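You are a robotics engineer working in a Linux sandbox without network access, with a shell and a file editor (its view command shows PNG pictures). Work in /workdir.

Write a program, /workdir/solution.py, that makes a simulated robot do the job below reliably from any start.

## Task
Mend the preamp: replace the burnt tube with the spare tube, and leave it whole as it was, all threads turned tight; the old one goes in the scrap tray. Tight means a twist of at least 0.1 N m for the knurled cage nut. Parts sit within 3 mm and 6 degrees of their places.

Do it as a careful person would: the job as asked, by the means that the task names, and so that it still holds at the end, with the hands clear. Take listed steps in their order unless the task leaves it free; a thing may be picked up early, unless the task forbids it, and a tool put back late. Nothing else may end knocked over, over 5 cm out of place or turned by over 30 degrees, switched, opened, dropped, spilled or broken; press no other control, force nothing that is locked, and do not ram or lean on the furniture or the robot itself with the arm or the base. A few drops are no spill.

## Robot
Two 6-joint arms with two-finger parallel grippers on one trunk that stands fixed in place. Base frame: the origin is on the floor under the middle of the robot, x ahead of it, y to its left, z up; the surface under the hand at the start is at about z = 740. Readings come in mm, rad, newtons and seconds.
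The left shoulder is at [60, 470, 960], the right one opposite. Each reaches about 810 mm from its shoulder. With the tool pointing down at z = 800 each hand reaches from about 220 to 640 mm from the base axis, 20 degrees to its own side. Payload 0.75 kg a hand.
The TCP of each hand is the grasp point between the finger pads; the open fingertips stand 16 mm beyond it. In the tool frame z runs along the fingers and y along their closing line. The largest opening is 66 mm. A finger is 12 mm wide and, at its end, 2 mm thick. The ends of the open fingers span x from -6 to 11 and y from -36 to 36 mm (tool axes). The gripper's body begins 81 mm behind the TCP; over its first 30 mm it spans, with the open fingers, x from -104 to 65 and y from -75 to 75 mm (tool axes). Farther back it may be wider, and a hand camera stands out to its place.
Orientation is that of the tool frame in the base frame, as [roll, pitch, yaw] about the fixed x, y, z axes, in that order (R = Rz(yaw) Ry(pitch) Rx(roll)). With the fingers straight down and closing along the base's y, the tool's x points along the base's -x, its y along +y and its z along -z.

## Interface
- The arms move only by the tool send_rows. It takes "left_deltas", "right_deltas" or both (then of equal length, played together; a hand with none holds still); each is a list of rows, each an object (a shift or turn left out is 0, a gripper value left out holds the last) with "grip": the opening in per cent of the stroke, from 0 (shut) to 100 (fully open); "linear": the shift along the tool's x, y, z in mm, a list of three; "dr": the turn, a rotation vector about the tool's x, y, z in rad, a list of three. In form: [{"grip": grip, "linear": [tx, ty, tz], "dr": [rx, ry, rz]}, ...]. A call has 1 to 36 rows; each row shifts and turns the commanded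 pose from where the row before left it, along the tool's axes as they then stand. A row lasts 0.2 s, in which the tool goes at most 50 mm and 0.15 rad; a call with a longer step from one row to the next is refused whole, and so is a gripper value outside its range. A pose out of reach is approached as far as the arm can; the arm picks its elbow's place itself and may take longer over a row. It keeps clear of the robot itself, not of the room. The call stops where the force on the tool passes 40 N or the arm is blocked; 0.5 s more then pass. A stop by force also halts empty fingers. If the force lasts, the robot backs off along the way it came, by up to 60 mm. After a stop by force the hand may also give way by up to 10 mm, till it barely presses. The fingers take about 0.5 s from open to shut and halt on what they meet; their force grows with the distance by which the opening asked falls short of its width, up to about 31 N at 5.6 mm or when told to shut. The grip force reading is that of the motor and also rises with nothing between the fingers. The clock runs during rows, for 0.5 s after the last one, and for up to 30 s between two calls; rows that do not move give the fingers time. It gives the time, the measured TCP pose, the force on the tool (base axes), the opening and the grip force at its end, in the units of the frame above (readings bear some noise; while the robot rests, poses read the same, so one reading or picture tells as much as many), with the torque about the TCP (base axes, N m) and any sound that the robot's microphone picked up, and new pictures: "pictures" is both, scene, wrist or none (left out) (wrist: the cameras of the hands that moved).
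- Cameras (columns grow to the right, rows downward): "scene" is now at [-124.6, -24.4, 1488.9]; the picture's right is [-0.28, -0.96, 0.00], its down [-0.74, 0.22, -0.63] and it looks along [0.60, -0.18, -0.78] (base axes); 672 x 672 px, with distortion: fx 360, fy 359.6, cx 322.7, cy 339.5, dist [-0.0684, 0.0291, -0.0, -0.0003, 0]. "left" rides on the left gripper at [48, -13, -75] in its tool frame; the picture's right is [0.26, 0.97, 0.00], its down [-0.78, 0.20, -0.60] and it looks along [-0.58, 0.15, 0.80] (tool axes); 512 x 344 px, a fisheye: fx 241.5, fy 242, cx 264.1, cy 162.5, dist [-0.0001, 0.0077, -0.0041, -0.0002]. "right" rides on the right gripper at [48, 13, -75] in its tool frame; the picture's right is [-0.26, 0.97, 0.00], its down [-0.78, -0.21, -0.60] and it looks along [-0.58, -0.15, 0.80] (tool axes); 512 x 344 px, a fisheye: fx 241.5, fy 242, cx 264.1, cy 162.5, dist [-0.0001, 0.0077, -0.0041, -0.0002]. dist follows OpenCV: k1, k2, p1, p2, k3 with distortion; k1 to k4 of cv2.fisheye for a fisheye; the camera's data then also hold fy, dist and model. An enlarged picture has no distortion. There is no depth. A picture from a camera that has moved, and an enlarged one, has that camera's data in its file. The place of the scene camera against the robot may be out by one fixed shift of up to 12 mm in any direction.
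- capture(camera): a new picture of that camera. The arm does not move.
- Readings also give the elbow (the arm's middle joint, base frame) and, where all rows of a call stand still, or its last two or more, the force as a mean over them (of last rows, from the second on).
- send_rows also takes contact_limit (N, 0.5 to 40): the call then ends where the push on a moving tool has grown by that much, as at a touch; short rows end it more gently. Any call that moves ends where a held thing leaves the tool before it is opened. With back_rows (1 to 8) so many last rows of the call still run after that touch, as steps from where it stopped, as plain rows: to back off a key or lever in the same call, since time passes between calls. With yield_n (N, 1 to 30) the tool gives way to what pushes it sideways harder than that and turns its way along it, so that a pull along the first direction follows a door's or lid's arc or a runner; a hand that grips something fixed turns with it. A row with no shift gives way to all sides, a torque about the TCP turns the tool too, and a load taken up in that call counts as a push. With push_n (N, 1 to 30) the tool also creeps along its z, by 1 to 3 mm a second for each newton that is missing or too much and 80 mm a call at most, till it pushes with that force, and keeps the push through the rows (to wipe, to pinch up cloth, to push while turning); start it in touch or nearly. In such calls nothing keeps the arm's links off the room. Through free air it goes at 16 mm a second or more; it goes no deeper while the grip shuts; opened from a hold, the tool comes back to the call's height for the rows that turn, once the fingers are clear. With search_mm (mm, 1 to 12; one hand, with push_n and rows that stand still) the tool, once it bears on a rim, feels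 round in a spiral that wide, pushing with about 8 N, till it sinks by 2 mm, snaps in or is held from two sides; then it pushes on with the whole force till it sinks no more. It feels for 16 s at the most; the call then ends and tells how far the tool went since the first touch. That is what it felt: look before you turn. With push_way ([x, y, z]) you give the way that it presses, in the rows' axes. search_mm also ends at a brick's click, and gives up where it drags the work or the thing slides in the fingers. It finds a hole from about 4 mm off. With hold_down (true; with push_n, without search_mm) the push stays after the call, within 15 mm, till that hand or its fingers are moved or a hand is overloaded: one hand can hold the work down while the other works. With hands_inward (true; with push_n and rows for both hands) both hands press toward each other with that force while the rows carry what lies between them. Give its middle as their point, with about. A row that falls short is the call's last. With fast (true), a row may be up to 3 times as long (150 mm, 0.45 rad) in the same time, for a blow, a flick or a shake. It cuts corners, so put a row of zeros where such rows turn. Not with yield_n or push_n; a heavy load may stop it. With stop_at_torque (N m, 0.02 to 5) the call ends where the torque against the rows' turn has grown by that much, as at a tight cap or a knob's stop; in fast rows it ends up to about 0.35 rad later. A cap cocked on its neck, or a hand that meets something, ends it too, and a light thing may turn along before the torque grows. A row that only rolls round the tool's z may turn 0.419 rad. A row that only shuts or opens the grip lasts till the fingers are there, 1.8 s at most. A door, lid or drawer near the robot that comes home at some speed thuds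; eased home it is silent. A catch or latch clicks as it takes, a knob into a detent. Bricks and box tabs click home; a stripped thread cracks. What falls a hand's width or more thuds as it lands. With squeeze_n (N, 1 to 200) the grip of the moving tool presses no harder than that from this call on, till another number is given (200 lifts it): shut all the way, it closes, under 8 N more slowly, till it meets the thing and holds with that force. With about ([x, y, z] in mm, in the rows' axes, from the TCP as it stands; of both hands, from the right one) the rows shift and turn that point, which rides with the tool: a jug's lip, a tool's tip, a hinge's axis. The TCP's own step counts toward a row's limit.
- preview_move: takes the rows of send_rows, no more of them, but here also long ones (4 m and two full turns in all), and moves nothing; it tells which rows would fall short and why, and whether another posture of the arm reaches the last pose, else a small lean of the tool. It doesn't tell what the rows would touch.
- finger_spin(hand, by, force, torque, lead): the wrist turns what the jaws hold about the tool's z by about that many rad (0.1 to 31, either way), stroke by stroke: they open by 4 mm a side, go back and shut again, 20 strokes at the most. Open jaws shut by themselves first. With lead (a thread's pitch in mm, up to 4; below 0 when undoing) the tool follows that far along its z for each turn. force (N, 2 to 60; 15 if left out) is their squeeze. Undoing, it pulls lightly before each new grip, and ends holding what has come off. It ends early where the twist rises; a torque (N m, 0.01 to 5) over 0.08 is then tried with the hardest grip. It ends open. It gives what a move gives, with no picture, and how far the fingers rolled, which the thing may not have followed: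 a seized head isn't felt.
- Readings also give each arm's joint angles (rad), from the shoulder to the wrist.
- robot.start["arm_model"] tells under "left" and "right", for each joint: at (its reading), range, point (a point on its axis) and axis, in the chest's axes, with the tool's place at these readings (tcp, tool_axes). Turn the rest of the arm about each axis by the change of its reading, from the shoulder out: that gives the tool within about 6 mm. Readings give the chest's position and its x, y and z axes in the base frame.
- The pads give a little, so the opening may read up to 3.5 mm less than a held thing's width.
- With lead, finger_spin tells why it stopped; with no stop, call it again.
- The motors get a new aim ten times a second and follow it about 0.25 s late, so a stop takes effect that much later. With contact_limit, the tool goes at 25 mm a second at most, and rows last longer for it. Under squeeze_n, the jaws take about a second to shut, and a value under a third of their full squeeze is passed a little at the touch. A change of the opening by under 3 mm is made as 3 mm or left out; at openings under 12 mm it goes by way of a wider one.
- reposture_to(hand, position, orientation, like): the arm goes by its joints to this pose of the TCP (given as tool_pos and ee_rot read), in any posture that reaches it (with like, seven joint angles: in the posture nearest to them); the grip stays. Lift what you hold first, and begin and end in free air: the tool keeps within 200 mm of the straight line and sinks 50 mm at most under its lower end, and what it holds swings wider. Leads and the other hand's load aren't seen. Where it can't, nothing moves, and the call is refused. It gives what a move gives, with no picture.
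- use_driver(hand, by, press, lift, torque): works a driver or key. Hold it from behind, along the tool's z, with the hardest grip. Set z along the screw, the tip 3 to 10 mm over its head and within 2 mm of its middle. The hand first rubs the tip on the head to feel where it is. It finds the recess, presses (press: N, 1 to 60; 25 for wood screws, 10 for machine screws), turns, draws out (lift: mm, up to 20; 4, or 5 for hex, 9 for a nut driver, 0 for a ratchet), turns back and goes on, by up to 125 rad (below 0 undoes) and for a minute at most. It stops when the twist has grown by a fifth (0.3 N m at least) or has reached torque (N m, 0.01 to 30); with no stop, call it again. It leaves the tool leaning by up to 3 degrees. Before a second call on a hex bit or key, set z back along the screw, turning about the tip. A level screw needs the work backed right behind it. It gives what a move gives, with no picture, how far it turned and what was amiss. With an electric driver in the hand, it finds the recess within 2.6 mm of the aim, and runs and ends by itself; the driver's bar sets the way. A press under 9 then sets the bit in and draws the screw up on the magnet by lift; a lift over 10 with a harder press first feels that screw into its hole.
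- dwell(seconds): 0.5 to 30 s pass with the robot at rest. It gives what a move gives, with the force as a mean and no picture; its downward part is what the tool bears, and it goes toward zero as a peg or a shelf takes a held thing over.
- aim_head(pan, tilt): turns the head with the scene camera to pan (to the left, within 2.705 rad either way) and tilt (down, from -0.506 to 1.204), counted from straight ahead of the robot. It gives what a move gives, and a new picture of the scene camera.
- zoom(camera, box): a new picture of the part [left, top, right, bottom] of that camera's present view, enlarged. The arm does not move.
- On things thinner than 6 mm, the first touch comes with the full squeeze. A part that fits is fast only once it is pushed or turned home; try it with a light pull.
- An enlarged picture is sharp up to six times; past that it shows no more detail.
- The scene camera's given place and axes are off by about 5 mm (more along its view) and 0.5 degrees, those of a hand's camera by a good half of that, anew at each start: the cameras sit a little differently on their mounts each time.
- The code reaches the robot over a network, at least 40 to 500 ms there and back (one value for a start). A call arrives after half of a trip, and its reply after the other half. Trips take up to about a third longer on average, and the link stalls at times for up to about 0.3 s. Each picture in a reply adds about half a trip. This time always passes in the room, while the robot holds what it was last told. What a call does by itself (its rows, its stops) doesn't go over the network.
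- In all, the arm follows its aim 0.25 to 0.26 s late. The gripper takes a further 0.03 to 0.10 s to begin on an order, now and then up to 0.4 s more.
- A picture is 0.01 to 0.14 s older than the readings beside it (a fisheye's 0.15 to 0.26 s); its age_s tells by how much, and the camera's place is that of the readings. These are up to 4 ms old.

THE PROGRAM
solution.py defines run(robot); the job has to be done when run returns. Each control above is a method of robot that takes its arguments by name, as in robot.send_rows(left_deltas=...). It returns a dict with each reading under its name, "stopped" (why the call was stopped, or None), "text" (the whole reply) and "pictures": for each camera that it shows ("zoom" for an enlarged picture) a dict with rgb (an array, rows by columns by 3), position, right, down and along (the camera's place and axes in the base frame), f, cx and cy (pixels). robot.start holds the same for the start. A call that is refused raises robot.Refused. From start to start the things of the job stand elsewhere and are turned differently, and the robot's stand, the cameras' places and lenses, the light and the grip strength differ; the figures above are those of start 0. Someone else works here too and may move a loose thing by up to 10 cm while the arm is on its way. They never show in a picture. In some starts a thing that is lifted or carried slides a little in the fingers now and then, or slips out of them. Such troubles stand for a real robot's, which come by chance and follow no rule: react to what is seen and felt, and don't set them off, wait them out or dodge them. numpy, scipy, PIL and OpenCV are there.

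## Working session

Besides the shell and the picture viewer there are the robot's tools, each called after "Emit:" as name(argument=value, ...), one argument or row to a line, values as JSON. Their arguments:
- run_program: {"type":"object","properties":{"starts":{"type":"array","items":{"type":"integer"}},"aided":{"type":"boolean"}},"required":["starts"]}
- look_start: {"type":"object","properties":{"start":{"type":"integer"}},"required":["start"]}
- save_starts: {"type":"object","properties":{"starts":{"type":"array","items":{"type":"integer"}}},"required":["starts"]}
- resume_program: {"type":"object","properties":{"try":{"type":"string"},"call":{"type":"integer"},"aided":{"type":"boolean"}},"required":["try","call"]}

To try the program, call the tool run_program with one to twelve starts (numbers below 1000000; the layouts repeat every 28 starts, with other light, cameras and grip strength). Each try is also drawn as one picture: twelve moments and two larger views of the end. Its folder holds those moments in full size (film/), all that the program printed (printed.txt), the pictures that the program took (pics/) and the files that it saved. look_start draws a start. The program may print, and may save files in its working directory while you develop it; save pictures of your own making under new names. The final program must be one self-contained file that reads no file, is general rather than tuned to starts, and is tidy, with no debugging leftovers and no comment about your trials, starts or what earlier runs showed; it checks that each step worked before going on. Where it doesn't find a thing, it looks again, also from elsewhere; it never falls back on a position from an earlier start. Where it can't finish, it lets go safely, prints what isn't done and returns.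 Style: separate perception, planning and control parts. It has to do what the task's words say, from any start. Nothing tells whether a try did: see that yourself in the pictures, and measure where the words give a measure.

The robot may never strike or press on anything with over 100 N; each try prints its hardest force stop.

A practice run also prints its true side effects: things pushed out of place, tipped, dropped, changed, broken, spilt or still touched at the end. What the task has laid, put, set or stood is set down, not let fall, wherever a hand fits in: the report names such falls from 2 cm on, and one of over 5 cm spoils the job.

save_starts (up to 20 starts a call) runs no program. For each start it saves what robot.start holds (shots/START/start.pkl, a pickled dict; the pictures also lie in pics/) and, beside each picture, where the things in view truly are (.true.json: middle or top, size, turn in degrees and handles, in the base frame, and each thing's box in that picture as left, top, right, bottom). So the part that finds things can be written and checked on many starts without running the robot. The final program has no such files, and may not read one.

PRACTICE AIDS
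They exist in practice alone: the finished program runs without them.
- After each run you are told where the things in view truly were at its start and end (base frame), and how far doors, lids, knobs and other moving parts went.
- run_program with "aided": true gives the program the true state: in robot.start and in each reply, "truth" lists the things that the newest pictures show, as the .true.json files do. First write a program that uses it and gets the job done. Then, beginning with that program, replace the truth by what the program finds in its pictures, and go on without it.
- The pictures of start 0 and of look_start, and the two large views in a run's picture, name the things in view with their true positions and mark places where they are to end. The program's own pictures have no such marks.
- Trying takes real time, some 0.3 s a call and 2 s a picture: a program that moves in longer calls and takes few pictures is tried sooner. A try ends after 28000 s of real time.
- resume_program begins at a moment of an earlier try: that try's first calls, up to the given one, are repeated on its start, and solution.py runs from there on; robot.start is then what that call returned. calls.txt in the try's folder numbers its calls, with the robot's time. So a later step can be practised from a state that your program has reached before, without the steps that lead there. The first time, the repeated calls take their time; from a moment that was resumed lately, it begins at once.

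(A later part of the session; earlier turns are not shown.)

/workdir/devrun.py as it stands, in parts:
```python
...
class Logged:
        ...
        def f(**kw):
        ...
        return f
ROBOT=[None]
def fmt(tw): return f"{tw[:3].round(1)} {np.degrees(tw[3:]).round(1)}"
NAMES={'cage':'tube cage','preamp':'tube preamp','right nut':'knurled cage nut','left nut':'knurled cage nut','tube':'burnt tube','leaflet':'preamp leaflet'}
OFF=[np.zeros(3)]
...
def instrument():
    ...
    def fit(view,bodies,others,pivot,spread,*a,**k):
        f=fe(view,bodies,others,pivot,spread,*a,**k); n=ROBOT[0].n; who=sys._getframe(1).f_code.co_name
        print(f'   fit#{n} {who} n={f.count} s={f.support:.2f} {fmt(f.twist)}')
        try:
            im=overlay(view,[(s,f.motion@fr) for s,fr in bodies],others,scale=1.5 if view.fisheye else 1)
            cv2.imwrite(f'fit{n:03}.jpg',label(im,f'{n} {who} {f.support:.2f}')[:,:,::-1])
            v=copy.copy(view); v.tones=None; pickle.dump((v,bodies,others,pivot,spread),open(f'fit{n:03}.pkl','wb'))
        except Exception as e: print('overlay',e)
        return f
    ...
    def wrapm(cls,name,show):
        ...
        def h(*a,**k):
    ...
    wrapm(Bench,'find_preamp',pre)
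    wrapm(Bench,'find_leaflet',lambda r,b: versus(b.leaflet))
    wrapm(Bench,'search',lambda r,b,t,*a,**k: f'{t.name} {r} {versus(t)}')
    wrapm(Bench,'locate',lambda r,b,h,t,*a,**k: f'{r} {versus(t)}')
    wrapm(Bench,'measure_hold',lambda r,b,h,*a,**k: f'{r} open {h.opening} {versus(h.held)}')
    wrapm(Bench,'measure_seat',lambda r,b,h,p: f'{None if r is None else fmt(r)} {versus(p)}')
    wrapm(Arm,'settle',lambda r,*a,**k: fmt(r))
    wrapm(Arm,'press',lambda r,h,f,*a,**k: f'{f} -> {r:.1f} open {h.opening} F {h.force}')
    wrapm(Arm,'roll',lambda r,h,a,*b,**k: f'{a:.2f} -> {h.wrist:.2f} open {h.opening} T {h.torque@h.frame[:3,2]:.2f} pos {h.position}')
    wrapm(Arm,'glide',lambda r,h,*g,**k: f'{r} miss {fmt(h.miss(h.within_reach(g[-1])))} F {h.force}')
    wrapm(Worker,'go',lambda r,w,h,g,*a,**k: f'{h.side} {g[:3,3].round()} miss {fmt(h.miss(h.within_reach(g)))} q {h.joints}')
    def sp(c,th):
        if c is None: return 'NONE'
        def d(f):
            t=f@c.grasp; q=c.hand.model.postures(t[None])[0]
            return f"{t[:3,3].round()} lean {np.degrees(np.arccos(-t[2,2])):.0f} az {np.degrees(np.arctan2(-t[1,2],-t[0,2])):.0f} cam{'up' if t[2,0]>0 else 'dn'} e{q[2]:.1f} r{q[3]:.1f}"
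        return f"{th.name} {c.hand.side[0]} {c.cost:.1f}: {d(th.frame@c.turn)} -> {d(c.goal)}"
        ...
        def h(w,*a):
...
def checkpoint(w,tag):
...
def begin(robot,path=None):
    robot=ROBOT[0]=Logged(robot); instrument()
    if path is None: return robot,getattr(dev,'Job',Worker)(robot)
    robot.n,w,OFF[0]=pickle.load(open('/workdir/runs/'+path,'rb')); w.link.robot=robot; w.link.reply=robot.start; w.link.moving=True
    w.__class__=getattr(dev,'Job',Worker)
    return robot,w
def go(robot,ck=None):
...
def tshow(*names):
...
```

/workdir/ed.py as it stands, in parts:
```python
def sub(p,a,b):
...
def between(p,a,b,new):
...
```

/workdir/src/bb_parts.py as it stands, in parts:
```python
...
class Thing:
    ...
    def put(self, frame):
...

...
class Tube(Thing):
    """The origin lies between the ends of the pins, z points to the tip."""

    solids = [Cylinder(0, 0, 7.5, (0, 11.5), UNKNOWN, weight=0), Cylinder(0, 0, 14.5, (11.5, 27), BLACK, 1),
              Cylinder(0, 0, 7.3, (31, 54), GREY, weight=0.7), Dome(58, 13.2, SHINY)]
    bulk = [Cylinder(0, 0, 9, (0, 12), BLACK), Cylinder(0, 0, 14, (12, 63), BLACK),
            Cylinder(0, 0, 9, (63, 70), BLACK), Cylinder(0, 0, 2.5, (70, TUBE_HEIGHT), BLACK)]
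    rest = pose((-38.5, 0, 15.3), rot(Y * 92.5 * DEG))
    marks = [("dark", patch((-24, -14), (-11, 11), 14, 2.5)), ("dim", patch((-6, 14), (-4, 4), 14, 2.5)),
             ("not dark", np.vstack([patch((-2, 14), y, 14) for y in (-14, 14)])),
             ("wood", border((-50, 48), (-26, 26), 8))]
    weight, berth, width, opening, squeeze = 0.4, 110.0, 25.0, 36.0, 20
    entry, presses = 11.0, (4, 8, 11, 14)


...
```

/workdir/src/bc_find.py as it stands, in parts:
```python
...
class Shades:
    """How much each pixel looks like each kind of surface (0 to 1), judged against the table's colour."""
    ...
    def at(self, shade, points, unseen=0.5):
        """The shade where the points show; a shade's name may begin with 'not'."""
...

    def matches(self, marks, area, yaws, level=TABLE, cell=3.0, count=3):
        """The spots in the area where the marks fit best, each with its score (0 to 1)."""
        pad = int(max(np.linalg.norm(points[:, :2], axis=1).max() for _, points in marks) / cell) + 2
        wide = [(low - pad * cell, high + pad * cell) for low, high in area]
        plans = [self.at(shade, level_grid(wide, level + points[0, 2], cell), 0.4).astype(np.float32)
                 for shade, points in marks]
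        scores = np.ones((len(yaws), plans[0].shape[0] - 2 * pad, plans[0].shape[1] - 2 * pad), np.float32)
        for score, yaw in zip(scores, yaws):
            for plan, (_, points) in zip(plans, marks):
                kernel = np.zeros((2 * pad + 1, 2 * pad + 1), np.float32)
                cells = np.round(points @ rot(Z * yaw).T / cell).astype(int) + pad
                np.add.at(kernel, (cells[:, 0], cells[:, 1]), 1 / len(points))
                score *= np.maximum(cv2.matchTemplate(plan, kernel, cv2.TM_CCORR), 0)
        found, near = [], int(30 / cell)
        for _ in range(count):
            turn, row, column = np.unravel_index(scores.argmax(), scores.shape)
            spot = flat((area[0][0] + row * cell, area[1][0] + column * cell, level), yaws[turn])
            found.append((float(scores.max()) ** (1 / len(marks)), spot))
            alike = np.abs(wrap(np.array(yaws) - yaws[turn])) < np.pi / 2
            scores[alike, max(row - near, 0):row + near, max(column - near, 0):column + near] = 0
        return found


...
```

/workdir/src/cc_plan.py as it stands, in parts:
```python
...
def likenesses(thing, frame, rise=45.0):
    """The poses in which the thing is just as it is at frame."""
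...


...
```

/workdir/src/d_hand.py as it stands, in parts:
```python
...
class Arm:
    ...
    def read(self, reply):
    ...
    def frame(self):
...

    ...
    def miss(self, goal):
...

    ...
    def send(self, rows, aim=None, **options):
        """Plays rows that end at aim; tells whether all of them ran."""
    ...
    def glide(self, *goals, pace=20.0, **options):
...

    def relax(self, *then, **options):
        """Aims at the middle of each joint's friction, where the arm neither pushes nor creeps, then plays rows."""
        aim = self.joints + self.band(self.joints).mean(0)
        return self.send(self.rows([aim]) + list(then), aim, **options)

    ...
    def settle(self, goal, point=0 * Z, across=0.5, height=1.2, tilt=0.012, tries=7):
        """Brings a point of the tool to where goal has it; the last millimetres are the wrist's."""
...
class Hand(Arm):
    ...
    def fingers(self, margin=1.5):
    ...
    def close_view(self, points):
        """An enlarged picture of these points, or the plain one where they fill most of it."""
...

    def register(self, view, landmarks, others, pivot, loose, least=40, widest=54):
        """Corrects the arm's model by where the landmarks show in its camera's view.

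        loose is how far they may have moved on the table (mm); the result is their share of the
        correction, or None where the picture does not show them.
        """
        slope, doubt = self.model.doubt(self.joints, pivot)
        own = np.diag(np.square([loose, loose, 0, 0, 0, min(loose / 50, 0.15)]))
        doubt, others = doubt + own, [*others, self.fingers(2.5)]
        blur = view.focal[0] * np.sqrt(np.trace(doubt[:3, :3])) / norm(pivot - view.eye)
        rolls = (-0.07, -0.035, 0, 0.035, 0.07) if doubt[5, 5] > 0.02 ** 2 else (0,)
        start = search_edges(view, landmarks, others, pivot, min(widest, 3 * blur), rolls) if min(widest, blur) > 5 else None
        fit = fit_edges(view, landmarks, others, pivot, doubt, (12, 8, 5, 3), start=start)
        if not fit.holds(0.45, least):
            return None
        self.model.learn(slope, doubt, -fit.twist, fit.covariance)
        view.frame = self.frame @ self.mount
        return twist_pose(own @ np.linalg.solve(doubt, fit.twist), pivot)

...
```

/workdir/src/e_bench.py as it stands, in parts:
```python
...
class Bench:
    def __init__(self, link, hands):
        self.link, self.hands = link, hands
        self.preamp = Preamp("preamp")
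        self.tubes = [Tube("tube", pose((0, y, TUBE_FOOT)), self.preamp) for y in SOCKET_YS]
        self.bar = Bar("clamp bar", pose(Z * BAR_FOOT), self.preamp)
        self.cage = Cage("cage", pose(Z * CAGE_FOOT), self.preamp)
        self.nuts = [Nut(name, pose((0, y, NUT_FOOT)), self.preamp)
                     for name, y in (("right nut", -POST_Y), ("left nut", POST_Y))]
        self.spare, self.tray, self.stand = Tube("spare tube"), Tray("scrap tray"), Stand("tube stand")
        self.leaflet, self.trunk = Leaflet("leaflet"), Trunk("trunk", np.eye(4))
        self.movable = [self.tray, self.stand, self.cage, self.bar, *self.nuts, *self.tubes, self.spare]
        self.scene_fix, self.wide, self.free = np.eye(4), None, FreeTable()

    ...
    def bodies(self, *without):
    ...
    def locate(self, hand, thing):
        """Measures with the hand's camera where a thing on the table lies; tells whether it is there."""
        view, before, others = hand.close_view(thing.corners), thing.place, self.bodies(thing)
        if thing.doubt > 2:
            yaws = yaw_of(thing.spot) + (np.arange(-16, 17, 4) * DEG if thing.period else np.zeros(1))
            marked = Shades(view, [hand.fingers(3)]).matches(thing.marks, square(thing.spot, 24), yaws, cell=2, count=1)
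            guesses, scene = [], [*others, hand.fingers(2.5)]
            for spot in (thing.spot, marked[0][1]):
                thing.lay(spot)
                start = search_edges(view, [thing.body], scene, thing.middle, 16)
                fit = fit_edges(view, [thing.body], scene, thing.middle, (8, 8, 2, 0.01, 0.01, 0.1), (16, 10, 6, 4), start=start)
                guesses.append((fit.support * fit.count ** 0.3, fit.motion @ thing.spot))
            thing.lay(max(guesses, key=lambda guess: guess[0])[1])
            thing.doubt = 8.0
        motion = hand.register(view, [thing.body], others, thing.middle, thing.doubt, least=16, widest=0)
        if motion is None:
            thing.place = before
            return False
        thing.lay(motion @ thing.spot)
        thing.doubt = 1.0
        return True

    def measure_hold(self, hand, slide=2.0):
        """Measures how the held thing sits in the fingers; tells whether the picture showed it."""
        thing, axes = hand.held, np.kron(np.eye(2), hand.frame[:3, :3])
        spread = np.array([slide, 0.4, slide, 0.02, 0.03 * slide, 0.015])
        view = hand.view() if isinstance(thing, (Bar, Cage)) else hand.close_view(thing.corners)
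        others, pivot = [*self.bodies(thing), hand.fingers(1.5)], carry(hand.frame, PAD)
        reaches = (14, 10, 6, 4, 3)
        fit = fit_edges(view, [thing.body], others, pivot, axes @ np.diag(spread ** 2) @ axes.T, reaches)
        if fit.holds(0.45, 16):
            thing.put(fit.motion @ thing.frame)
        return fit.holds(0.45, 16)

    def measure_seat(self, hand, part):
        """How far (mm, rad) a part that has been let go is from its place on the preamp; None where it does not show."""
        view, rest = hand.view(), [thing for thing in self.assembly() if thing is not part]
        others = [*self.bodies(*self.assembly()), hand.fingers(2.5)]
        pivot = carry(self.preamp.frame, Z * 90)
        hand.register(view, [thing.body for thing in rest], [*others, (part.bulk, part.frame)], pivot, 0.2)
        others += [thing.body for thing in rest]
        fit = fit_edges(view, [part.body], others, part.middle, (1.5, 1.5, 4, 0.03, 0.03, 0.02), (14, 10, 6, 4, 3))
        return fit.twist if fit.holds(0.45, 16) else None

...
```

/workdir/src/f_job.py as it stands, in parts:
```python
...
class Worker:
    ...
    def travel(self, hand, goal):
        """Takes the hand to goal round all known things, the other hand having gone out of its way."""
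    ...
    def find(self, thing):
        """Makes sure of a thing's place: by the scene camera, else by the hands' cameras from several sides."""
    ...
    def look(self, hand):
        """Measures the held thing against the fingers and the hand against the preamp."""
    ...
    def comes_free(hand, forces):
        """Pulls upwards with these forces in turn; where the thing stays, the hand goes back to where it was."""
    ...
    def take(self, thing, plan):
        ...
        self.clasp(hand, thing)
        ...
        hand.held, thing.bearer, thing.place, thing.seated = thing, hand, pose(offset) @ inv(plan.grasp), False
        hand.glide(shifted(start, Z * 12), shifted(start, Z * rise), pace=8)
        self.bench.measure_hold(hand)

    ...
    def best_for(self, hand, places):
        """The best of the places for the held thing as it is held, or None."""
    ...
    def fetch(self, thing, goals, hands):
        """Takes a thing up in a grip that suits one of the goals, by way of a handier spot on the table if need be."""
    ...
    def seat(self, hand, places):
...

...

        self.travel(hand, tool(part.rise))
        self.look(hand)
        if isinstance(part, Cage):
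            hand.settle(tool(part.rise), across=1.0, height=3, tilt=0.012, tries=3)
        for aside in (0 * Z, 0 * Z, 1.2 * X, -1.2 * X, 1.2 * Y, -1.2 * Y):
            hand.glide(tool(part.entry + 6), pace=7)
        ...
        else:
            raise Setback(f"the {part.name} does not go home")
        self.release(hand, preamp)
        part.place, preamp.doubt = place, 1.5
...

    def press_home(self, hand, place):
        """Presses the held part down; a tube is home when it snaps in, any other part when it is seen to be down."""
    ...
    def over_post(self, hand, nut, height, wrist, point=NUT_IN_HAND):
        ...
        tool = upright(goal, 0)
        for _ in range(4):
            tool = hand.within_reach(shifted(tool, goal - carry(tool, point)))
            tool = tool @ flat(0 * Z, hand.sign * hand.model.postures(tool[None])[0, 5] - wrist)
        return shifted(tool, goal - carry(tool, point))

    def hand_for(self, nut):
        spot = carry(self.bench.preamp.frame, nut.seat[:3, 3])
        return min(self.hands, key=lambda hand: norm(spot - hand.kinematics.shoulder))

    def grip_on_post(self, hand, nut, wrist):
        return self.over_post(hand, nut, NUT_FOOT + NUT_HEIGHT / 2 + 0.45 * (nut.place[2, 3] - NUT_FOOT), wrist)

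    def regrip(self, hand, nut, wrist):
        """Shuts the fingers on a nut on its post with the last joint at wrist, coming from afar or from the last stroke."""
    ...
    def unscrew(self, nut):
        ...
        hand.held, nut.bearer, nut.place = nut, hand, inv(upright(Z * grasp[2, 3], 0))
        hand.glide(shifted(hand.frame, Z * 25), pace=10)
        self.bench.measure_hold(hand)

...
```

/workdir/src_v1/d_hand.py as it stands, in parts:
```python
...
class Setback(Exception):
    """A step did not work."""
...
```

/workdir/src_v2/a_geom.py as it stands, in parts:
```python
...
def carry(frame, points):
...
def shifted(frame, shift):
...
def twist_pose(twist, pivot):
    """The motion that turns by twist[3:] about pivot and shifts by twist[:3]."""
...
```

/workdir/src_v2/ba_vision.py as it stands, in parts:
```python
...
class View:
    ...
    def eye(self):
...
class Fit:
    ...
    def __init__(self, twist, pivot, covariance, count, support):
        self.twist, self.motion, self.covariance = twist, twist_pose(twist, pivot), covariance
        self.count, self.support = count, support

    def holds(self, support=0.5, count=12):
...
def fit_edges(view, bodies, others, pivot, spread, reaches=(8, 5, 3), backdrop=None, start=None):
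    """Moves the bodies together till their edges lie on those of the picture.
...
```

```bash
cd /workdir && python - <<'E'
from ed import *
sub('src/bc_find.py','''    def matches(self, marks, area''','''    def score(self, marks, spot):
        """How well the marks fit at one spot (0 to 1)."""
        shares = [self.at(shade, carry(spot, points)[None], 0.6).mean() for shade, points in marks]
        return float(np.prod(shares)) ** (1 / len(marks))

    def matches(self, marks, area''')
sub('src/d_hand.py','least=40, widest=54):','least=40, widest=54, support=0.45):')
sub('src/d_hand.py','if not fit.holds(0.45, least):','if not fit.holds(support, least):')
sub('src/e_bench.py','''        view, before, others = hand.close_view(thing.corners), thing.place, self.bodies(thing)
''','''        view, before, others = hand.close_view(thing.corners), thing.place, self.bodies(thing)
        shades = Shades(view, [hand.fingers(3)])
''')
sub('src/e_bench.py','marked = Shades(view, [hand.fingers(3)]).matches(','marked = shades.matches(')
sub('src/e_bench.py','''        motion = hand.register(view, [thing.body], others, thing.middle, thing.doubt, least=16, widest=0)
''','''        support = 0.25 if shades.score(thing.marks, thing.spot) > 0.75 else 0.65
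        motion = hand.register(view, [thing.body], others, thing.middle, thing.doubt, 16, 0, support)
''')
E
cat > solution.py <<'E'
import sys; sys.path.insert(0,'/workdir')
from devrun import *
def run(robot):
    robot,w=begin(robot,'031_start3/ck_283.pkl')
    b=w.bench; part=b.spare; Tube.squeeze=30
    w.find(part)
    places=likenesses(part,b.preamp.frame@part.seat,part.rise)
    hand=w.fetch(part,places,w.hands)
    goal=w.best_for(hand,places); place=inv(b.preamp.frame)@goal
    def tool(height, aside=0 * Z): return shifted(b.preamp.frame @ place, Z * height + aside) @ inv(part.place)
    w.travel(hand,tool(part.rise)); w.look(hand)
    hand.glide(tool(part.entry + 6), pace=7); w.look(hand)
    checkpoint(w,'above')
    for aside in ((3,0,0),(0,3,0),(-3,0,0)):
        hand.glide(tool(part.entry + 6), pace=7); w.look(hand)
        hand.settle(tool(part.entry + 3, np.array(aside)), carry(part.place, Z * part.lead), across=0.5, height=2, tilt=0.008)
        down=hand.frame[:3,:3].T@-Z
        t0=robot.t
        hand.send([{}]*3,push_n=3,search_mm=5,push_way=down.tolist())
        print('SEARCH',aside,robot.t-t0,fmt(hand.miss(tool(0))),hand.force,hand.opening); print(w.link.reply['text'][-500:])
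        hand.relax({}); w.look(hand); tshow('spare tube','tube preamp')
        if 'snap' in w.link.sounds: w.comes_free(hand,(4,7,10,14)); w.link.sounds=''
E
```

```text
(no output)
```

Emit:
resume_program(
  try="031_start3",
  call=283,
  aided=true,
)

```text
start 3: the program ran to its end; ended at 585 s after 64 calls; force stops 0; side effects: pa tube1 is still touched; picture: runs/032_start3/film.png
truly, at the start (base frame, mm): clamp bar middle [457.0, 60.0, 868.0], turned -90.0 degrees; tube cage middle [457.0, 60.0, 841.0], turned -90.0 degrees; left tube middle [457.0, 107.0, 830.0], turned -90.0 degrees; spare tube middle [347.0, 63.0, 754.0], turned -9.0 degrees; right tube middle [457.0, 13.0, 830.0], turned -90.0 degrees; knurled cage nut middle [457.0, 148.0, 881.0], turned -90.0 degrees; knurled cage nut middle [457.0, -28.0, 881.0], turned -90.0 degrees; burnt tube middle [457.0, 60.0, 830.0], turned -90.0 degrees; scrap tray top [424.0, -205.0, 744.0], turned -52.0 degrees; scrap tray middle [424.0, -205.0, 753.0], turned -52.0 degrees; tube stand middle [298.0, 246.0, 749.0], turned -87.0 degrees; tube preamp middle [495.0, 60.0, 811.0], turned -90.0 degrees; preamp leaflet middle [733.0, 116.0, 873.0], turned -96.0 degrees
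truly, at the end (base frame, mm): clamp bar middle [416.0, 371.0, 744.0], turned 180.0 degrees; tube cage middle [417.0, 520.0, 790.0], turned 180.0 degrees; left tube middle [457.0, 107.0, 830.0], turned -90.0 degrees; spare tube middle [457.0, 60.0, 831.0], turned 156.0 degrees; right tube middle [456.0, 13.0, 830.0], turned -90.0 degrees; knurled cage nut middle [507.0, 281.0, 746.0], turned -139.0 degrees; knurled cage nut middle [296.0, -108.0, 746.0], turned -120.0 degrees; burnt tube middle [432.0, -206.0, 758.0], turned 61.0 degrees; scrap tray top [424.0, -205.0, 744.0], turned -52.0 degrees; tube preamp middle [495.0, 60.0, 811.0], turned -90.0 degrees; tube stand middle [298.0, 246.0, 749.0], turned -87.0 degrees; scrap tray middle [424.0, -205.0, 753.0], turned -52.0 degrees; preamp leaflet middle [733.0, 116.0, 873.0], turned -96.0 degrees
-8.2  7. ] 25.0
0.6]
right_mean force: [1.07, -0.14, 0.38]
right_ft_torque: [0.01, 0.03, -0.02]
right_grip_width: 35.8
right_grip_force: 0.0
right_joint angles: [-0.398, -0.476, 0.0, 1.962, -0.003, 1.639, -0.41]
right_elbow: [-18.1, -437.0, 1254.0]
left joints allow a turn about the tool's z of: [5.411, -0.524]
the left tool went since the first touch: [0.3, 1.4, -1.6]
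chest position: [-0.1, -0.1, 959.9]
chest axes: [[1.0, 0.0, 0.0003], [0.0, 1.0, 0.0002], [-0.0003, -0.0002, 1.0]]
head pan, tilt: [0.251, 0.949]
   fit#334 measure_hold n=81 s=0.71 [-0.   0.1  0.6] [-0.2  1.4 -0.1]
  #334 t565 measure_hold True open 25.0 [spare tube: est-true [ 0.   0.8 -0.1] tilt 3.3/4 yaw -2.3/153.0 true [457.0, 62.0, 832.0]]
   fit#335 register n=207 s=0.78 [ 0.3 -0.1 -0.2] [ 0.1 -0.1  0. ]
   truth spare tube [457.0, 63.0, 832.0] 153.0 4 [792.0, 872.0] 
   truth tube preamp [495.0, 60.0, 811.0] -90.0 0 [740.0, 883.0] 
  #336 t567 glide True miss [-1.6 -3.8  1.2] [ 0.8 -0.8 -1. ] F [-0.4  3.8 -8.8]
   fit#338 measure_hold n=93 s=0.82 [ 0.2 -0.   0.1] [-0.1 -0.  -0. ]
  #338 t568 measure_hold True open 25.0 [spare tube: est-true [ 0.7  0.5 -0.1] tilt 1.2/1 yaw 0.6/156.0 true [458.0, 63.0, 847.0]]
   fit#339 register n=236 s=0.74 [-0.2 -0.2 -0.3] [-0.  -0.   0.1]
  #342 t572 settle [ 0.3 -0.1  0.5] [-0.1  0.1 -0.2]
   #343 send_rows: stopped in row 3 (left hand): it sank and bears again, or is held from two sides; the commanded pose is now the measured one ['the left tool went since the first touch: [3.7, 0.5, -10.3]']
SEARCH (-3, 0, 0) 10.0 [-0.5 -0.4 -0.3] [-0.2  2.5 -1.2] [-0.7 -0.7  0.4] 25.0
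e: 0.1
right_joint angles: [-0.398, -0.478, 0.0, 1.962, -0.003, 1.639, -0.41]
right_elbow: [-18.1, -437.0, 1254.0]
left joints allow a turn about the tool's z of: [5.411, -0.524]
the left tool went since the first touch: [3.7, 0.5, -10.3]
chest position: [-0.0, 0.0, 959.9]
chest axes: [[1.0, 0.0, 0.0001], [0.0, 1.0, 0.0], [-0.0001, 0.0, 1.0]]
head pan, tilt: [0.251, 0.949]
stopped in row 3 (left hand): it sank and bears again, or is held from two sides; the commanded pose is now the measured one
   fit#346 measure_hold n=89 s=0.76 [-0.1 -0.   0.4] [0.4 1.4 0.1]
  #346 t584 measure_hold True open 25.0 [spare tube: est-true [0.2 0.2 0.8] tilt 1.3/0 yaw 0.9/156.0 true [457.0, 60.0, 831.0]]
   fit#347 register n=205 s=0.76 [ 0.4 -0.2 -0.3] [ 0.  -0.1  0.1]
   truth spare tube [457.0, 60.0, 831.0] 156.0 0 [793.0, 870.0] 
   truth tube preamp [495.0, 60.0, 811.0] -90.0 0 [740.0, 883.0]
```

```bash
cd /workdir && grep -v -E "^(right_|left_|chest|head|left joints)" runs/032_start3/printed.txt | sed -n 12,70p | cut -c1-210
```

```text
  #295 t486 settle [-0.8  0.  -1.1] [ 0.  -0.   0.1]
  #296 t488 clasp open 24.9 sq 25.2 [spare tube: est-true [-0.6  0.5 -1.4] tilt 92.5/92 yaw -92.7/-6.0 true [349.0, 63.0, 755.0]]
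  #297 t490 glide True miss [1.8 1.4 0. ] [ 0.3 -0.3  0.2] F [-1.6  2.5 -8.9]
   fit#299 measure_hold n=109 s=0.80 [-0.1 -0.3  1.1] [ 1.6 -0.   0.2]
  #299 t491 measure_hold True open 24.9 [spare tube: est-true [-0.1  1.  -0.1] tilt 93.7/92 yaw -92.6/-6.0 true [347.0, 62.0, 798.0]]
  #301 t501 go left [440.  63. 888.] miss [ 0.6  0.2 -1. ] [-0.  -0.1 -0.2] q [ 1.12  0.75  1.65 -1.78  1.19  2.3 ]
   fit#303 measure_hold n=114 s=0.74 [ 0.1  0.2 -0. ] [-0.2 -1.3  0. ]
  #303 t502 measure_hold True open 24.9 [spare tube: est-true [-1.5 -1.1 -2.6] tilt 1.3/2 yaw -0.3/153.0 true [458.0, 61.0, 879.0]]
   fit#304 register n=134 s=0.62 [-2.9 -1.4 -3.8] [-0.3  0.6 -0.5]
  #305 t504 glide True miss [-1.1  0.5  0.4] [ 0.2  0.3 -0. ] F [-8.4 14.7  6. ]
   fit#307 measure_hold n=103 s=0.70 [-0.1  0.   0. ] [ 0.4 -0.   0.1]
  #307 t505 measure_hold True open 24.9 [spare tube: est-true [ 0.3 -0.6  1.2] tilt 0.3/1 yaw -0.4/153.0 true [458.0, 60.0, 846.0]]
   fit#308 register n=225 s=0.69 [ 0.3 -0.5  1.2] [ 0.3 -0.7  0.4]
CHECKPOINT above call 308 t 505.3
  #309 t507 glide True miss [-1.6 -1.2  1.3] [ 0.2 -0.1 -0.3] F [-5.6 15.3  6.9]
   fit#311 measure_hold n=102 s=0.72 [ 0.1 -0.  -0. ] [0.1 0.1 0. ]
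  #311 t508 measure_hold True open 24.9 [spare tube: est-true [ 0.5 -0.1  0.3] tilt 0.2/1 yaw -0.2/153.0 true [458.0, 61.0, 846.0]]
   fit#312 register n=223 s=0.77 [ 0.1 -0.1 -0.1] [ 0.1 -0.1  0.1]
  #316 t513 settle [-0.1 -0.3 -0.1] [ 0.1  0.2 -0.1]
   #317 send_rows: stopped in row 3 (left hand): it sank and bears again, or is held from two sides; the commanded pose is now the measured one ['the left tool went since the first touch: [-3.3, 4.8, -10.1]']
SEARCH (3, 0, 0) 18.899999999999977 [ 0.5 -3.5 -0.3] [3.1 1.5 3.9] [-0.8  1.9  2.2] 25.0
e: 0.1
the left tool went since the first touch: [-3.3, 4.8, -10.1]
stopped in row 3 (left hand): it sank and bears again, or is held from two sides; the commanded pose is now the measured one
   fit#320 measure_hold n=91 s=0.73 [-0.3  0.1  0.8] [-0.3  0.  -0. ]
  #320 t534 measure_hold True open 25.0 [spare tube: est-true [ 0.6 -0.  -0.1] tilt 3.2/4 yaw -4.2/150.0 true [456.0, 62.0, 832.0]]
   fit#321 register n=220 s=0.81 [ 0.  -0.4 -0.4] [ 0.3 -0.1  0. ]
   truth spare tube [456.0, 62.0, 832.0] 150.0 4 [792.0, 872.0] 
   truth tube preamp [495.0, 60.0, 811.0] -90.0 0 [740.0, 883.0] 
  #322 t536 glide True miss [0.3 1.  0.2] [-0.3 -0.4  0. ] F [-0.1  3.8 -7.9]
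   fit#324 measure_hold n=106 s=0.76 [ 0. -0.  0.] [0.1 0.1 0. ]
  #324 t537 measure_hold True open 25.0 [spare tube: est-true [-0.2  0.3 -0.5] tilt 0.5/0 yaw -0.4/154.0 true [457.0, 58.0, 849.0]]
   fit#325 register n=211 s=0.75 [-0.4 -0.3 -0.3] [-0.  -0.1  0.2]
  #330 t543 settle [0.4 0.2 0.4] [ 0.  -0.1  0.3]
   #331 send_rows: None ['the left tool went since the first touch: [0.3, 1.4, -1.6]']
SEARCH (0, 3, 0) 19.100000000000023 [-0.2 -3.5  0.6] [2.4 2.2 2.3] [-3.1 -8.2  7. ] 25.0
0.6]
the left tool went since the first touch: [0.3, 1.4, -1.6]
   fit#334 measure_hold n=81 s=0.71 [-0.   0.1  0.6] [-0.2  1.4 -0.1]
  #334 t565 measure_hold True open 25.0 [spare tube: est-true [ 0.   0.8 -0.1] tilt 3.3/4 yaw -2.3/153.0 true [457.0, 62.0, 832.0]]
   fit#335 register n=207 s=0.78 [ 0.3 -0.1 -0.2] [ 0.1 -0.1  0. ]
   truth spare tube [457.0, 63.0, 832.0] 153.0 4 [792.0, 872.0] 
   truth tube preamp [495.0, 60.0, 811.0] -90.0 0 [740.0, 883.0] 
  #336 t567 glide True miss [-1.6 -3.8  1.2] [ 0.8 -0.8 -1. ] F [-0.4  3.8 -8.8]
   fit#338 measure_hold n=93 s=0.82 [ 0.2 -0.   0.1] [-0.1 -0.  -0. ]
  #338 t568 measure_hold True open 25.0 [spare tube: est-true [ 0.7  0.5 -0.1] tilt 1.2/1 yaw 0.6/156.0 true [458.0, 63.0, 847.0]]
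   fit#339 register n=236 s=0.74 [-0.2 -0.2 -0.3] [-0.  -0.   0.1]
  #342 t572 settle [ 0.3 -0.1  0.5] [-0.1  0.1 -0.2]
   #343 send_rows: stopped in row 3 (left hand): it sank and bears again, or is held from two sides; the commanded pose is now the measured one ['the left tool went since the first touch: [3.7, 0.5, -10.3]']
SEARCH (-3, 0, 0) 10.0 [-0.5 -0.4 -0.3] [-0.2  2.5 -1.2] [-0.7 -0.7  0.4] 25.0
e: 0.1
the left tool went since the first touch: [3.7, 0.5, -10.3]
stopped in row 3 (left hand): it sank and bears again, or is held from two sides; the commanded pose is now the measured one
   fit#346 measure_hold n=89 s=0.76 [-0.1 -0.   0.4] [0.4 1.4 0.1]
  #346 t584 measure_hold True open 25.0 [spare tube: est-true [0.2 0.2 0.8] tilt 1.3/0 yaw 0.9/156.0 true [457.0, 60.0, 831.0]]
   fit#347 register n=205 s=0.76 [ 0.4 -0.2 -0.3] [ 0.  -0.1  0.1]
   truth spare tube [457.0, 60.0, 831.0] 156.0 0 [793.0, 870.0] 
   truth tube preamp [495.0, 60.0, 811.0] -90.0 0 [740.0, 883.0] 
```

```bash
cd /workdir && awk '/===== fit clamp/{f=1} /===== fasten/{f=0} f' runs/031_start4/printed.txt | grep -v -E "locate|clasp| go |CHECK" | cut -c1-190; echo;  awk '/===== fit cage/{f=1} /===== fasten/{f=0} f' runs/031_start3/printed.txt | tail -32 | cut -c1-190
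```

```text
===== fit clamp bar
  #296 t514 plan_carry clamp bar l 0.2: [444. 375. 756.] lean 20 az 30 camup e1.7 r0.3 -> [412.  61. 879.] lean 20 az 90 camup e1.4 r0.3
   fit#301 register n=217 s=0.82 [-0.  -0.  -0.4] [-0.  0.  0.]
  #302 t529 glide True miss [ 0.6  1.  -1.1] [-0.   0.2  0. ] F [ 2.6 -0.7  4.9]
   fit#304 register n=235 s=0.77 [ 0.2 -0.2 -0. ] [-0. -0.  0.]
  #305 t532 glide True miss [-0.2  0.8 -0.1] [-0.   0.1  0.1] F [-13.8   1.1   5.3]
  #305 t532 settle [-0.2  0.8 -0.1] [-0.   0.1  0.1]
  #307 t536 glide True miss [-0.2 -1.  -0.7] [0.1 0.3 0.2] F [-1.4  0.  -8.6]
   fit#309 measure_hold n=213 s=0.75 [-0.1 -0.2 -0.2] [-0.2 -0.4  0.2]
  #309 t537 measure_hold True open 23.0 [clamp bar: est-true [-1.9 -0.1 -1. ] tilt 0.8/1 yaw -60.2/-150.0 true [436.0, 375.0, 791.0]]
   fit#312 measure_hold n=208 s=0.78 [ 0.1 -0.1 -2.6] [-0.6 -0.3 -0.1]
  #312 t544 measure_hold True open 23.0 [clamp bar: est-true [-0.1  0.1 -0.2] tilt 1.0/1 yaw -0.1/-90.0 true [410.0, 57.0, 909.0]]
   fit#313 register n=74 s=0.71 [ 0.8  0.2 -0.1] [-0.  -0.  -0.1]
  #314 t546 glide True miss [-0.  -0.1 -0.3] [-0.1  0.1  0.2] F [ 4.8 -2.8  5.9]
   fit#316 measure_hold n=205 s=0.78 [-0.  -0.1 -0.2] [ 0.1 -0.2 -0. ]
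  #316 t547 measure_hold True open 23.0 [clamp bar: est-true [ 0.2  0.6 -0.3] tilt 0.4/1 yaw -0.3/-90.0 true [407.0, 60.0, 893.0]]
   fit#317 register n=76 s=0.67 [ 0.3  0.  -0.3] [-0. -0.  0.]
  #324 t556 settle [-0.6 -0.   2.1] [ 0.3  0.1 -0.3]
  #325 t558 glide True miss [ -4.4   4.6 -18.6] [ 2.   1.5 -0.1] F [ 1.7  1.1 21.5]
  #326 t560 press [-0. -0. -2.] -> -0.1 open 23.0 F [ 7.4 -5.8 21.1]
  #327 t561 press [-0. -0. -4.] -> 0.1 open 23.0 F [ 4.4 -2.5 21.1]
   fit#330 measure_hold n=214 s=0.73 [0.  0.3 1.3] [ 2.   0.  -0.7]
  #330 t563 measure_hold True open 23.0 [clamp bar: est-true [-0.1  0.9  0.7] tilt 1.8/2 yaw -0.7/-91.0 true [413.0, 54.0, 887.0]]
   fit#331 register n=102 s=0.74 [-0.5  0.1  0.4] [-0.   0.1  0. ]
  #331 t563 press_home False [ 6.1 -5.4 19.9] [-0.4 -1.8 -0.6]
  #332 t565 glide True miss [ 0.8 -0.2  7. ] [-0.5 -0.2 -0.2] F [ 13.  -12.7  -1. ]
   fit#334 measure_hold n=204 s=0.76 [-0.   0.1 -0.4] [-0.3 -0.2  0.1]
  #334 t566 measure_hold True open 23.0 [clamp bar: est-true [-0.6  0.8  0.1] tilt 0.2/3 yaw 0.1/-90.0 true [407.0, 60.0, 886.0]]
   fit#335 register n=67 s=0.69 [-0.   0.  -0.1] [ 0. -0. -0.]
  #342 t575 settle [ 1.2 -0.7  1.3] [-0.  -0.2  0.4]
  #343 t578 glide True miss [ 0.  1. -1.] [-0.1 -0.1  0.4] F [ 2.  -0.4  7.8]
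  #344 t579 press [-0. -0. -2.] -> 0.5 open 23.0 F [ 9.5 -8.9 13.7]
  #345 t580 press [-0. -0. -4.] -> 0.0 open 23.0 F [-1.5  2.3 13.2]
   fit#348 measure_hold n=204 s=0.74 [-0.   0.   0.4] [-0.5 -0.1  0.3]
  #348 t582 measure_hold True open 23.0 [clamp bar: est-true [-0.3  0.2  0.5] tilt 0.5/2 yaw 0.0/-90.0 true [408.0, 59.0, 868.0]]
   fit#349 register n=114 s=0.78 [-0.3 -0.2  0.4] [-0.   0.   0.1]
  #349 t582 press_home True [ 0.6 -0.7  0.6] [-0.4 -0.2  0.1]
  #351 t586 glide True miss [-0.2 -1.7  2.7] [-0.3  0.2 -0.3] F [-1.1  1.3 -8.1]
   fit#353 register n=190 s=0.79 [0.3 0.1 0.1] [-0. -0.  0.]
   fit#353 measure_seat n=217 s=0.74 [ 0.2 -0.6  0.3] [-0.2  0.   0. ]
  #353 t587 measure_seat [ 0.2 -0.6  0.3] [-0.2  0.   0. ] [clamp bar: est-true [-0.7  1.1 -0.5] tilt 0.0/0 yaw -0.1/-90.0 true [408.0, 59.0, 868.0]]
===== fit cage
  #354 t587 plan_carry cage l 0.1: [384. 494. 840.] lean 20 az 30 camup e1.9 r0.1 -> [413.  61. 891.] lean 20 az 90 camup e1.4 r0.3
   fit#358 register n=361 s=0.84 [-0.3 -0.3 -0.4] [ 0.1 -0.1  0. ]
  #359 t597 glide True miss [-0.2  1.2  0.8] [0.1 0.  0. ] F [3.  2.  5.7]
   fit#361 register n=281 s=0.82 [ 0.2  0.1 -0.1] [0.  0.  0.1]
  #362 t600 glide True miss [ 0.2 -0.1  0.8] [0.2 0.1 0.2] F [3.8 0.9 8.5]
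  #362 t600 settle [ 0.2 -0.1  0.8] [0.2 0.1 0.2]
  #364 t604 glide True miss [-0.3  1.2 -1.1] [0.1 0.2 0. ] F [ -1.2  -1.4 -12.2]
   fit#366 measure_hold n=153 s=0.92 [ 0.1 -0.1  0.5] [ 0.1 -0.   0.2]
  #366 t605 measure_hold True open 13.7 [cage: est-true [-3.2 -1.1 -0.1] tilt 0.3/0 yaw -59.7/-150.0 true [376.0, 491.0, 838.0]]
   fit#369 measure_hold n=151 s=0.85 [ 0.1  0.1 -0.2] [ 0.   0.4 -0.1]
  #369 t613 measure_hold True open 13.7 [cage: est-true [-0.6  0.3  0.7] tilt 0.7/0 yaw -0.2/-90.0 true [407.0, 57.0, 947.0]]
   fit#370 register n=169 s=0.81 [-0.  -0.3 -0.3] [0.  0.  0.1]
  #371 t615 settle [0.7 0.2 1.8] [-0.2 -0.6 -0.1]
  #372 t618 glide True miss [-2.1  0.8 -1.3] [ 0.2  0.4 -0.1] F [ 4.5 -2.3  4.1]
   fit#374 measure_hold n=175 s=0.64 [ 0.1 -0.  -0.1] [ 0.   0.3 -0.1]
  #374 t620 measure_hold True open 13.7 [cage: est-true [-0.4 -0.2  0.9] tilt 0.2/0 yaw 0.0/-90.0 true [410.0, 59.0, 857.0]]
   fit#375 register n=104 s=0.64 [-0.1 -0.5  0.3] [ 0.  -0.   0.2]
  #379 t625 settle [ 0.3 -0.1  0.1] [-0.1 -0.2 -0. ]
  #380 t627 glide True miss [ 0.9  0.3 -5.7] [ 0.4 -0.1 -0.2] F [ 2.3 -0.8 11.7]
  #381 t628 press [-0. -0. -4.] -> 0.1 open 13.7 F [ 9.5 -7.4 18. ]
  #382 t630 press [-0. -0. -6.] -> 0.0 open 13.7 F [-0.5 -0.7 16.7]
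   fit#385 measure_hold n=188 s=0.71 [ 0.1 -0.  -0. ] [3.5 0.3 0.2]
  #385 t632 measure_hold True open 13.7 [cage: est-true [-0.3  0.9  0.4] tilt 3.0/3 yaw 0.5/-89.0 true [407.0, 61.0, 847.0]]
   fit#386 register n=93 s=0.53 [-0.2  0.1 -0. ] [0.1 0.  0.2]
  #386 t632 press_home False [-0.8  4.5  6.3] [2.9 0.3 0.3]
  #387 t634 glide True miss [ 0.4 -0.   4.2] [-0.4 -0.1 -0.2] F [ 15.7 -14.7  -4. ]
   fit#389 measure_hold n=178 s=0.68 [ 0.  -0.1 -0.1] [ 0.1  0.2 -0.1]
  #389 t635 measure_hold True open 13.7 [cage: est-true [-0.3  1.1  0.4] tilt 0.4/1 yaw 0.1/-90.0 true [407.0, 59.0, 853.0]]
   fit#390 register n=99 s=0.55 [-0.1 -0.3  0. ] [ 0.  0. -0.]
  #396 t642 settle [0.2 0.2 0.7] [ 0.1 -0.2 -0.1]
  #397 t644 glide True miss [ 0.4 -0.1 -0.6] [0.1 0.1 0.1] F [0.3 3.  4.3]
  #398 t646 press [-0. -0. -4.] -> 0.5 open 13.7 F [ 8.4 -6.8 13.9]
  #399 t647 press [-0. -0. -6.] -> 0.1 open 13.7 F [ 8.8 -7.9 17. ]
   fit#402 measure_hold n=193 s=0.84 [ 0.   0.1 -0.1] [-0.3  0.1 -0.1]
  #402 t649 measure_hold True open 13.7 [cage: est-true [-0.2  0.4  0.7] tilt 0.2/1 yaw -0.1/-90.0 true [407.0, 60.0, 841.0]]
   fit#403 register n=121 s=0.60 [-0.1  0.3  0.4] [ 0.1  0.1 -0.1]
  #403 t649 press_home True [-0.5  0.1  0. ] [-0.2 -0.1 -0.1]
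  #405 t653 glide True miss [ 0.6 -1.5  4.5] [-0.7 -0.4  0.1] F [-3.   1.2 -9.5]
   fit#407 register n=91 s=0.66 [-0.   0.2 -0. ] [ 0.   0.  -0.1]
   fit#407 measure_seat n=363 s=0.81 [-0.9  0.5 -0.5] [ 0.3  0.6 -0.3]
  #407 t654 measure_seat [-0.9  0.5 -0.5] [ 0.3  0.6 -0.3] [cage: est-true [ 0.4 -0.2  0.2] tilt 0.0/0 yaw 0.0/-90.0 true [407.0, 60.0, 841.0]]

   fit#505 measure_hold n=172 s=0.89 [ 0.2  0.1 -0. ] [-0.1  0.4 -0.1]
  #505 t760 measure_hold True open 13.6 [cage: est-true [-0.5 -0.1  0.4] tilt 0.4/0 yaw -0.8/-91.0 true [458.0, 58.0, 950.0]]
   fit#506 register n=165 s=0.78 [ 0.2 -0.3 -0.1] [-0. -0.  0.]
  #507 t762 settle [ 0.2 -0.2  2.6] [ 0.1 -0.4  0.1]
  #508 t765 glide True miss [ 0.3 -0.6 -2.6] [ 0.1  0.3 -0.1] F [ 3.9 -1.8  3.3]
   fit#510 measure_hold n=183 s=0.58 [0.1 0.2 0. ] [-0.1  0.2  0. ]
  #510 t766 measure_hold True open 13.6 [cage: est-true [-0.3  0.4  0.3] tilt 0.2/1 yaw -0.3/-90.0 true [457.0, 60.0, 859.0]]
   fit#511 register n=140 s=0.53 [-0.4  0.6  0.2] [ 0.  -0.1 -0.1]
  #516 t773 settle [-0.   0.2 -1.3] [-0.1  0.   0.1]
  #517 t775 glide True miss [ -2.9   2.  -10.5] [ 1.   0.7 -0.4] F [ 8.9 -4.5 12.1]
  #518 t776 press [-0. -0. -4.] -> -0.0 open 13.6 F [ 3.5 -1.1 14.7]
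  #519 t778 press [-0. -0. -6.] -> -0.0 open 13.6 F [ 4.7 -2.  20.2]
   fit#522 measure_hold n=196 s=0.57 [-0.   0.1  0.1] [ 0.7  0.6 -0.1]
  #522 t780 measure_hold True open 13.6 [cage: est-true [-0.4  0.2  0.1] tilt 0.3/1 yaw 0.0/-90.0 true [461.0, 57.0, 852.0]]
   fit#523 register n=121 s=0.62 [-0.3  0.3 -0. ] [ 0.1 -0.1  0.1]
  #523 t780 press_home False [ 4.  -3.2 10.9] [-0.4 -0.1  0.4]
  #524 t782 glide True miss [-0.4  0.3  5.3] [-0.5 -0.3 -0.2] F [ 15.9 -10.6  -6.6]
   fit#526 measure_hold n=192 s=0.62 [ 0.1 -0.1 -0.1] [-0.4  0.1  0.1]
  #526 t783 measure_hold True open 13.6 [cage: est-true [ 0.6 -0.1 -0. ] tilt 0.4/1 yaw -0.3/-90.0 true [456.0, 60.0, 852.0]]
   fit#527 register n=125 s=0.52 [-0.  -0.1  0.3] [0. 0. 0.]
  #529 t786 settle [ 0.  -0.4  0.9] [-0.1  0.1  0.1]
  #530 t788 glide True miss [ 0.4 -0.2 -2.6] [ 0.4  0.3 -0. ] F [ 4.4 -2.   5.6]
  #531 t789 press [-0. -0. -4.] -> 2.7 open 13.6 F [ 3.5 -1.4  8.1]
  #532 t790 press [-0. -0. -6.] -> 0.1 open 13.6 F [ 15.9 -11.6  18.5]
   fit#535 measure_hold n=193 s=0.82 [ 0.1 -0.1 -0. ] [ 0.3  0.2 -0.3]
  #535 t792 measure_hold True open 13.6 [cage: est-true [-0.4 -0.1  0.1] tilt 0.4/1 yaw -0.3/-90.0 true [457.0, 60.0, 841.0]]
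   fit#536 register n=135 s=0.59 [-0.1 -0.   0.2] [-0.  0. -0.]
  #536 t792 press_home True [-0.1 -0.1 -0.3] [-0.3 -0.2  0.1]
  #538 t796 glide True miss [ 3.2 -3.   9.3] [-0.9 -0.7 -0.2] F [-0.5  1.8 -8.7]
   fit#540 register n=117 s=0.69 [ 0.1  0.2 -0.1] [ 0. -0. -0.]
   fit#540 measure_seat n=385 s=0.81 [-0.6  0.2 -0.1] [ 0.2  0.5 -0.1]
  #540 t797 measure_seat [-0.6  0.2 -0.1] [ 0.2  0.5 -0.1] [cage: est-true [ 1.  -0.2  0.2] tilt 0.0/0 yaw -0.4/-90.0 true [456.0, 60.0, 841.0]]
```

```bash
cd /workdir && python - <<'E'
from ed import *
between('src/e_bench.py','    def measure_hold(','    def measure_seat(','''    def measure_hold(self, hand):
        """Measures how the held thing sits in the fingers, also after a long slide; tells whether the picture showed it."""
        thing, axes = hand.held, np.kron(np.eye(2), hand.frame[:3, :3])
        view = hand.view() if isinstance(thing, (Bar, Cage)) else hand.close_view(thing.corners)
        others, pivot = [*self.bodies(thing), hand.fingers(1.5)], carry(hand.frame, PAD)

        def fitted(slide, x=0.0, z=0.0, pitch=0.0):
            spread = np.array([slide, 0.4, slide, 0.02, 0.03 * slide, 0.015])
            start = twist_pose(axes @ (x, 0, z, 0, pitch, 0), pivot)
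            return fit_edges(view, [thing.body], others, pivot, axes @ np.diag(spread ** 2) @ axes.T, (14, 10, 6, 4, 3), start=start)

        fit = fitted(thing.doubt)
        if not fit.holds(0.62, 16):
            starts = itertools.product((-7, 0, 7), (0, 6), (-0.2, 0, 0.2))
            slid = max((fitted(7, *start) for start in starts), key=lambda fit: fit.merit)
            fit = slid if slid.merit > 1.25 * fit.merit and slid.holds(0.55, 16) else fit
        if fit.holds(0.45, 16):
            thing.put(fit.motion @ thing.frame)
            thing.doubt = 0.7
        return fit.holds(0.45, 16)

''')
sub('src/e_bench.py','guesses.append((fit.support * fit.count ** 0.3, fit.motion @ thing.spot))','guesses.append((fit.merit, fit.motion @ thing.spot))')
sub('src/ba_vision.py','self.count, self.support = count, support','self.count, self.support, self.merit = count, support, support * count ** 0.3')
sub('src/d_hand.py','''    def relax(self,''','''    def feel_in(self):
        """Lets the held thing, which bears on a rim, feel round for the hole under a light push."""
        self.send([{}] * 3, push_n=3, search_mm=5, push_way=(-self.frame[2, :3]).tolist())

    def relax(self,''')
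sub('src/f_job.py','''        hand.glide(shifted(start, Z * 12), shifted(start, Z * rise), pace=8)
''','''        thing.doubt = 1.5
        hand.glide(shifted(start, Z * 12), shifted(start, Z * rise), pace=8)
''')
sub('src/f_job.py','''        hand.glide(shifted(hand.frame, Z * 25), pace=10)
''','''        nut.doubt = 2.0
        hand.glide(shifted(hand.frame, Z * 25), pace=10)
''')
between('src/f_job.py','        for aside in (0 * Z, 0 * Z','        else:\n            raise Setback(f"the {part.name} does not go home")','''        for _ in range(4):
            hand.glide(tool(part.entry + 6), pace=7)
            self.look(hand)
            hand.settle(tool(part.entry + 4), carry(part.place, Z * part.lead), across=0.5, height=2, tilt=0.008, tries=5)
            self.link.sounds, part.doubt = "", 2.0
            hand.glide(tool(part.entry - 8), pace=2.5, rest=1)
            if amiss()[2] > part.entry - 5:
                hand.feel_in()
            if amiss()[2] < part.entry - 4:
                hand.glide(tool(0, amiss() * [1, 1, 0]), pace=2.5, rest=1)
                if self.press_home(hand, place):
                    break
''')
sub('src/f_job.py','''        self.travel(hand, tool(part.rise))
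''','''        def amiss():
            return carry(part.frame, Z * part.lead) - carry(preamp.frame @ place, Z * part.lead)

        self.travel(hand, tool(part.rise))
''')
sub('src/bb_parts.py','0.4, 110.0, 25.0, 36.0, 20','0.4, 110.0, 25.0, 36.0, 26')
sub('devrun.py',"""    wrapm(Arm,'roll'""","""    wrapm(Arm,'feel_in',lambda r,h: f'open {h.opening} pos {h.position}')
    wrapm(Arm,'roll'""")
sub('devrun.py',"""        print(f'   fit#{n} {who}""","""        if who=='fitted' and sys._getframe(1).f_locals['slide']==7: 
            if f.support>.5: print(f'      wide n={f.count} s={f.support:.2f} {fmt(f.twist)}')
            return f
        print(f'   fit#{n} {who}""") if False else None
s=open('devrun.py').read()
s=s.replace("""        print(f'   fit#{n} {who}""","""        if who=='fitted' and sys._getframe(1).f_locals['slide']==7:
            WIDE.append(f)
            if len(WIDE)==18: b=max(WIDE,key=lambda f:f.merit); print(f'      wide n={b.count} s={b.support:.2f} {fmt(b.twist)}'); WIDE.clear()
            return f
        print(f'   fit#{n} {who}""").replace("ROBOT=[None]","ROBOT=[None]; WIDE=[]")
open('devrun.py','w').write(s)
E
grep -n "WIDE" devrun.py | cut -c1-100; cat > solution.py <<'E'
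import sys; sys.path.insert(0,'/workdir')
from devrun import go
def run(robot):
    go(robot)
E
python -c "import devrun"; (while true; do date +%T; free -m | sed -n 2p; uptime; sleep 120; done > mem.log 2>&1 &)
```

```text
22:ROBOT=[None]; WIDE=[]
39:            WIDE.append(f)
40:            if len(WIDE)==18: b=max(WIDE,key=lambda f:f.merit); print(f'      wide n={b.count} s=
```

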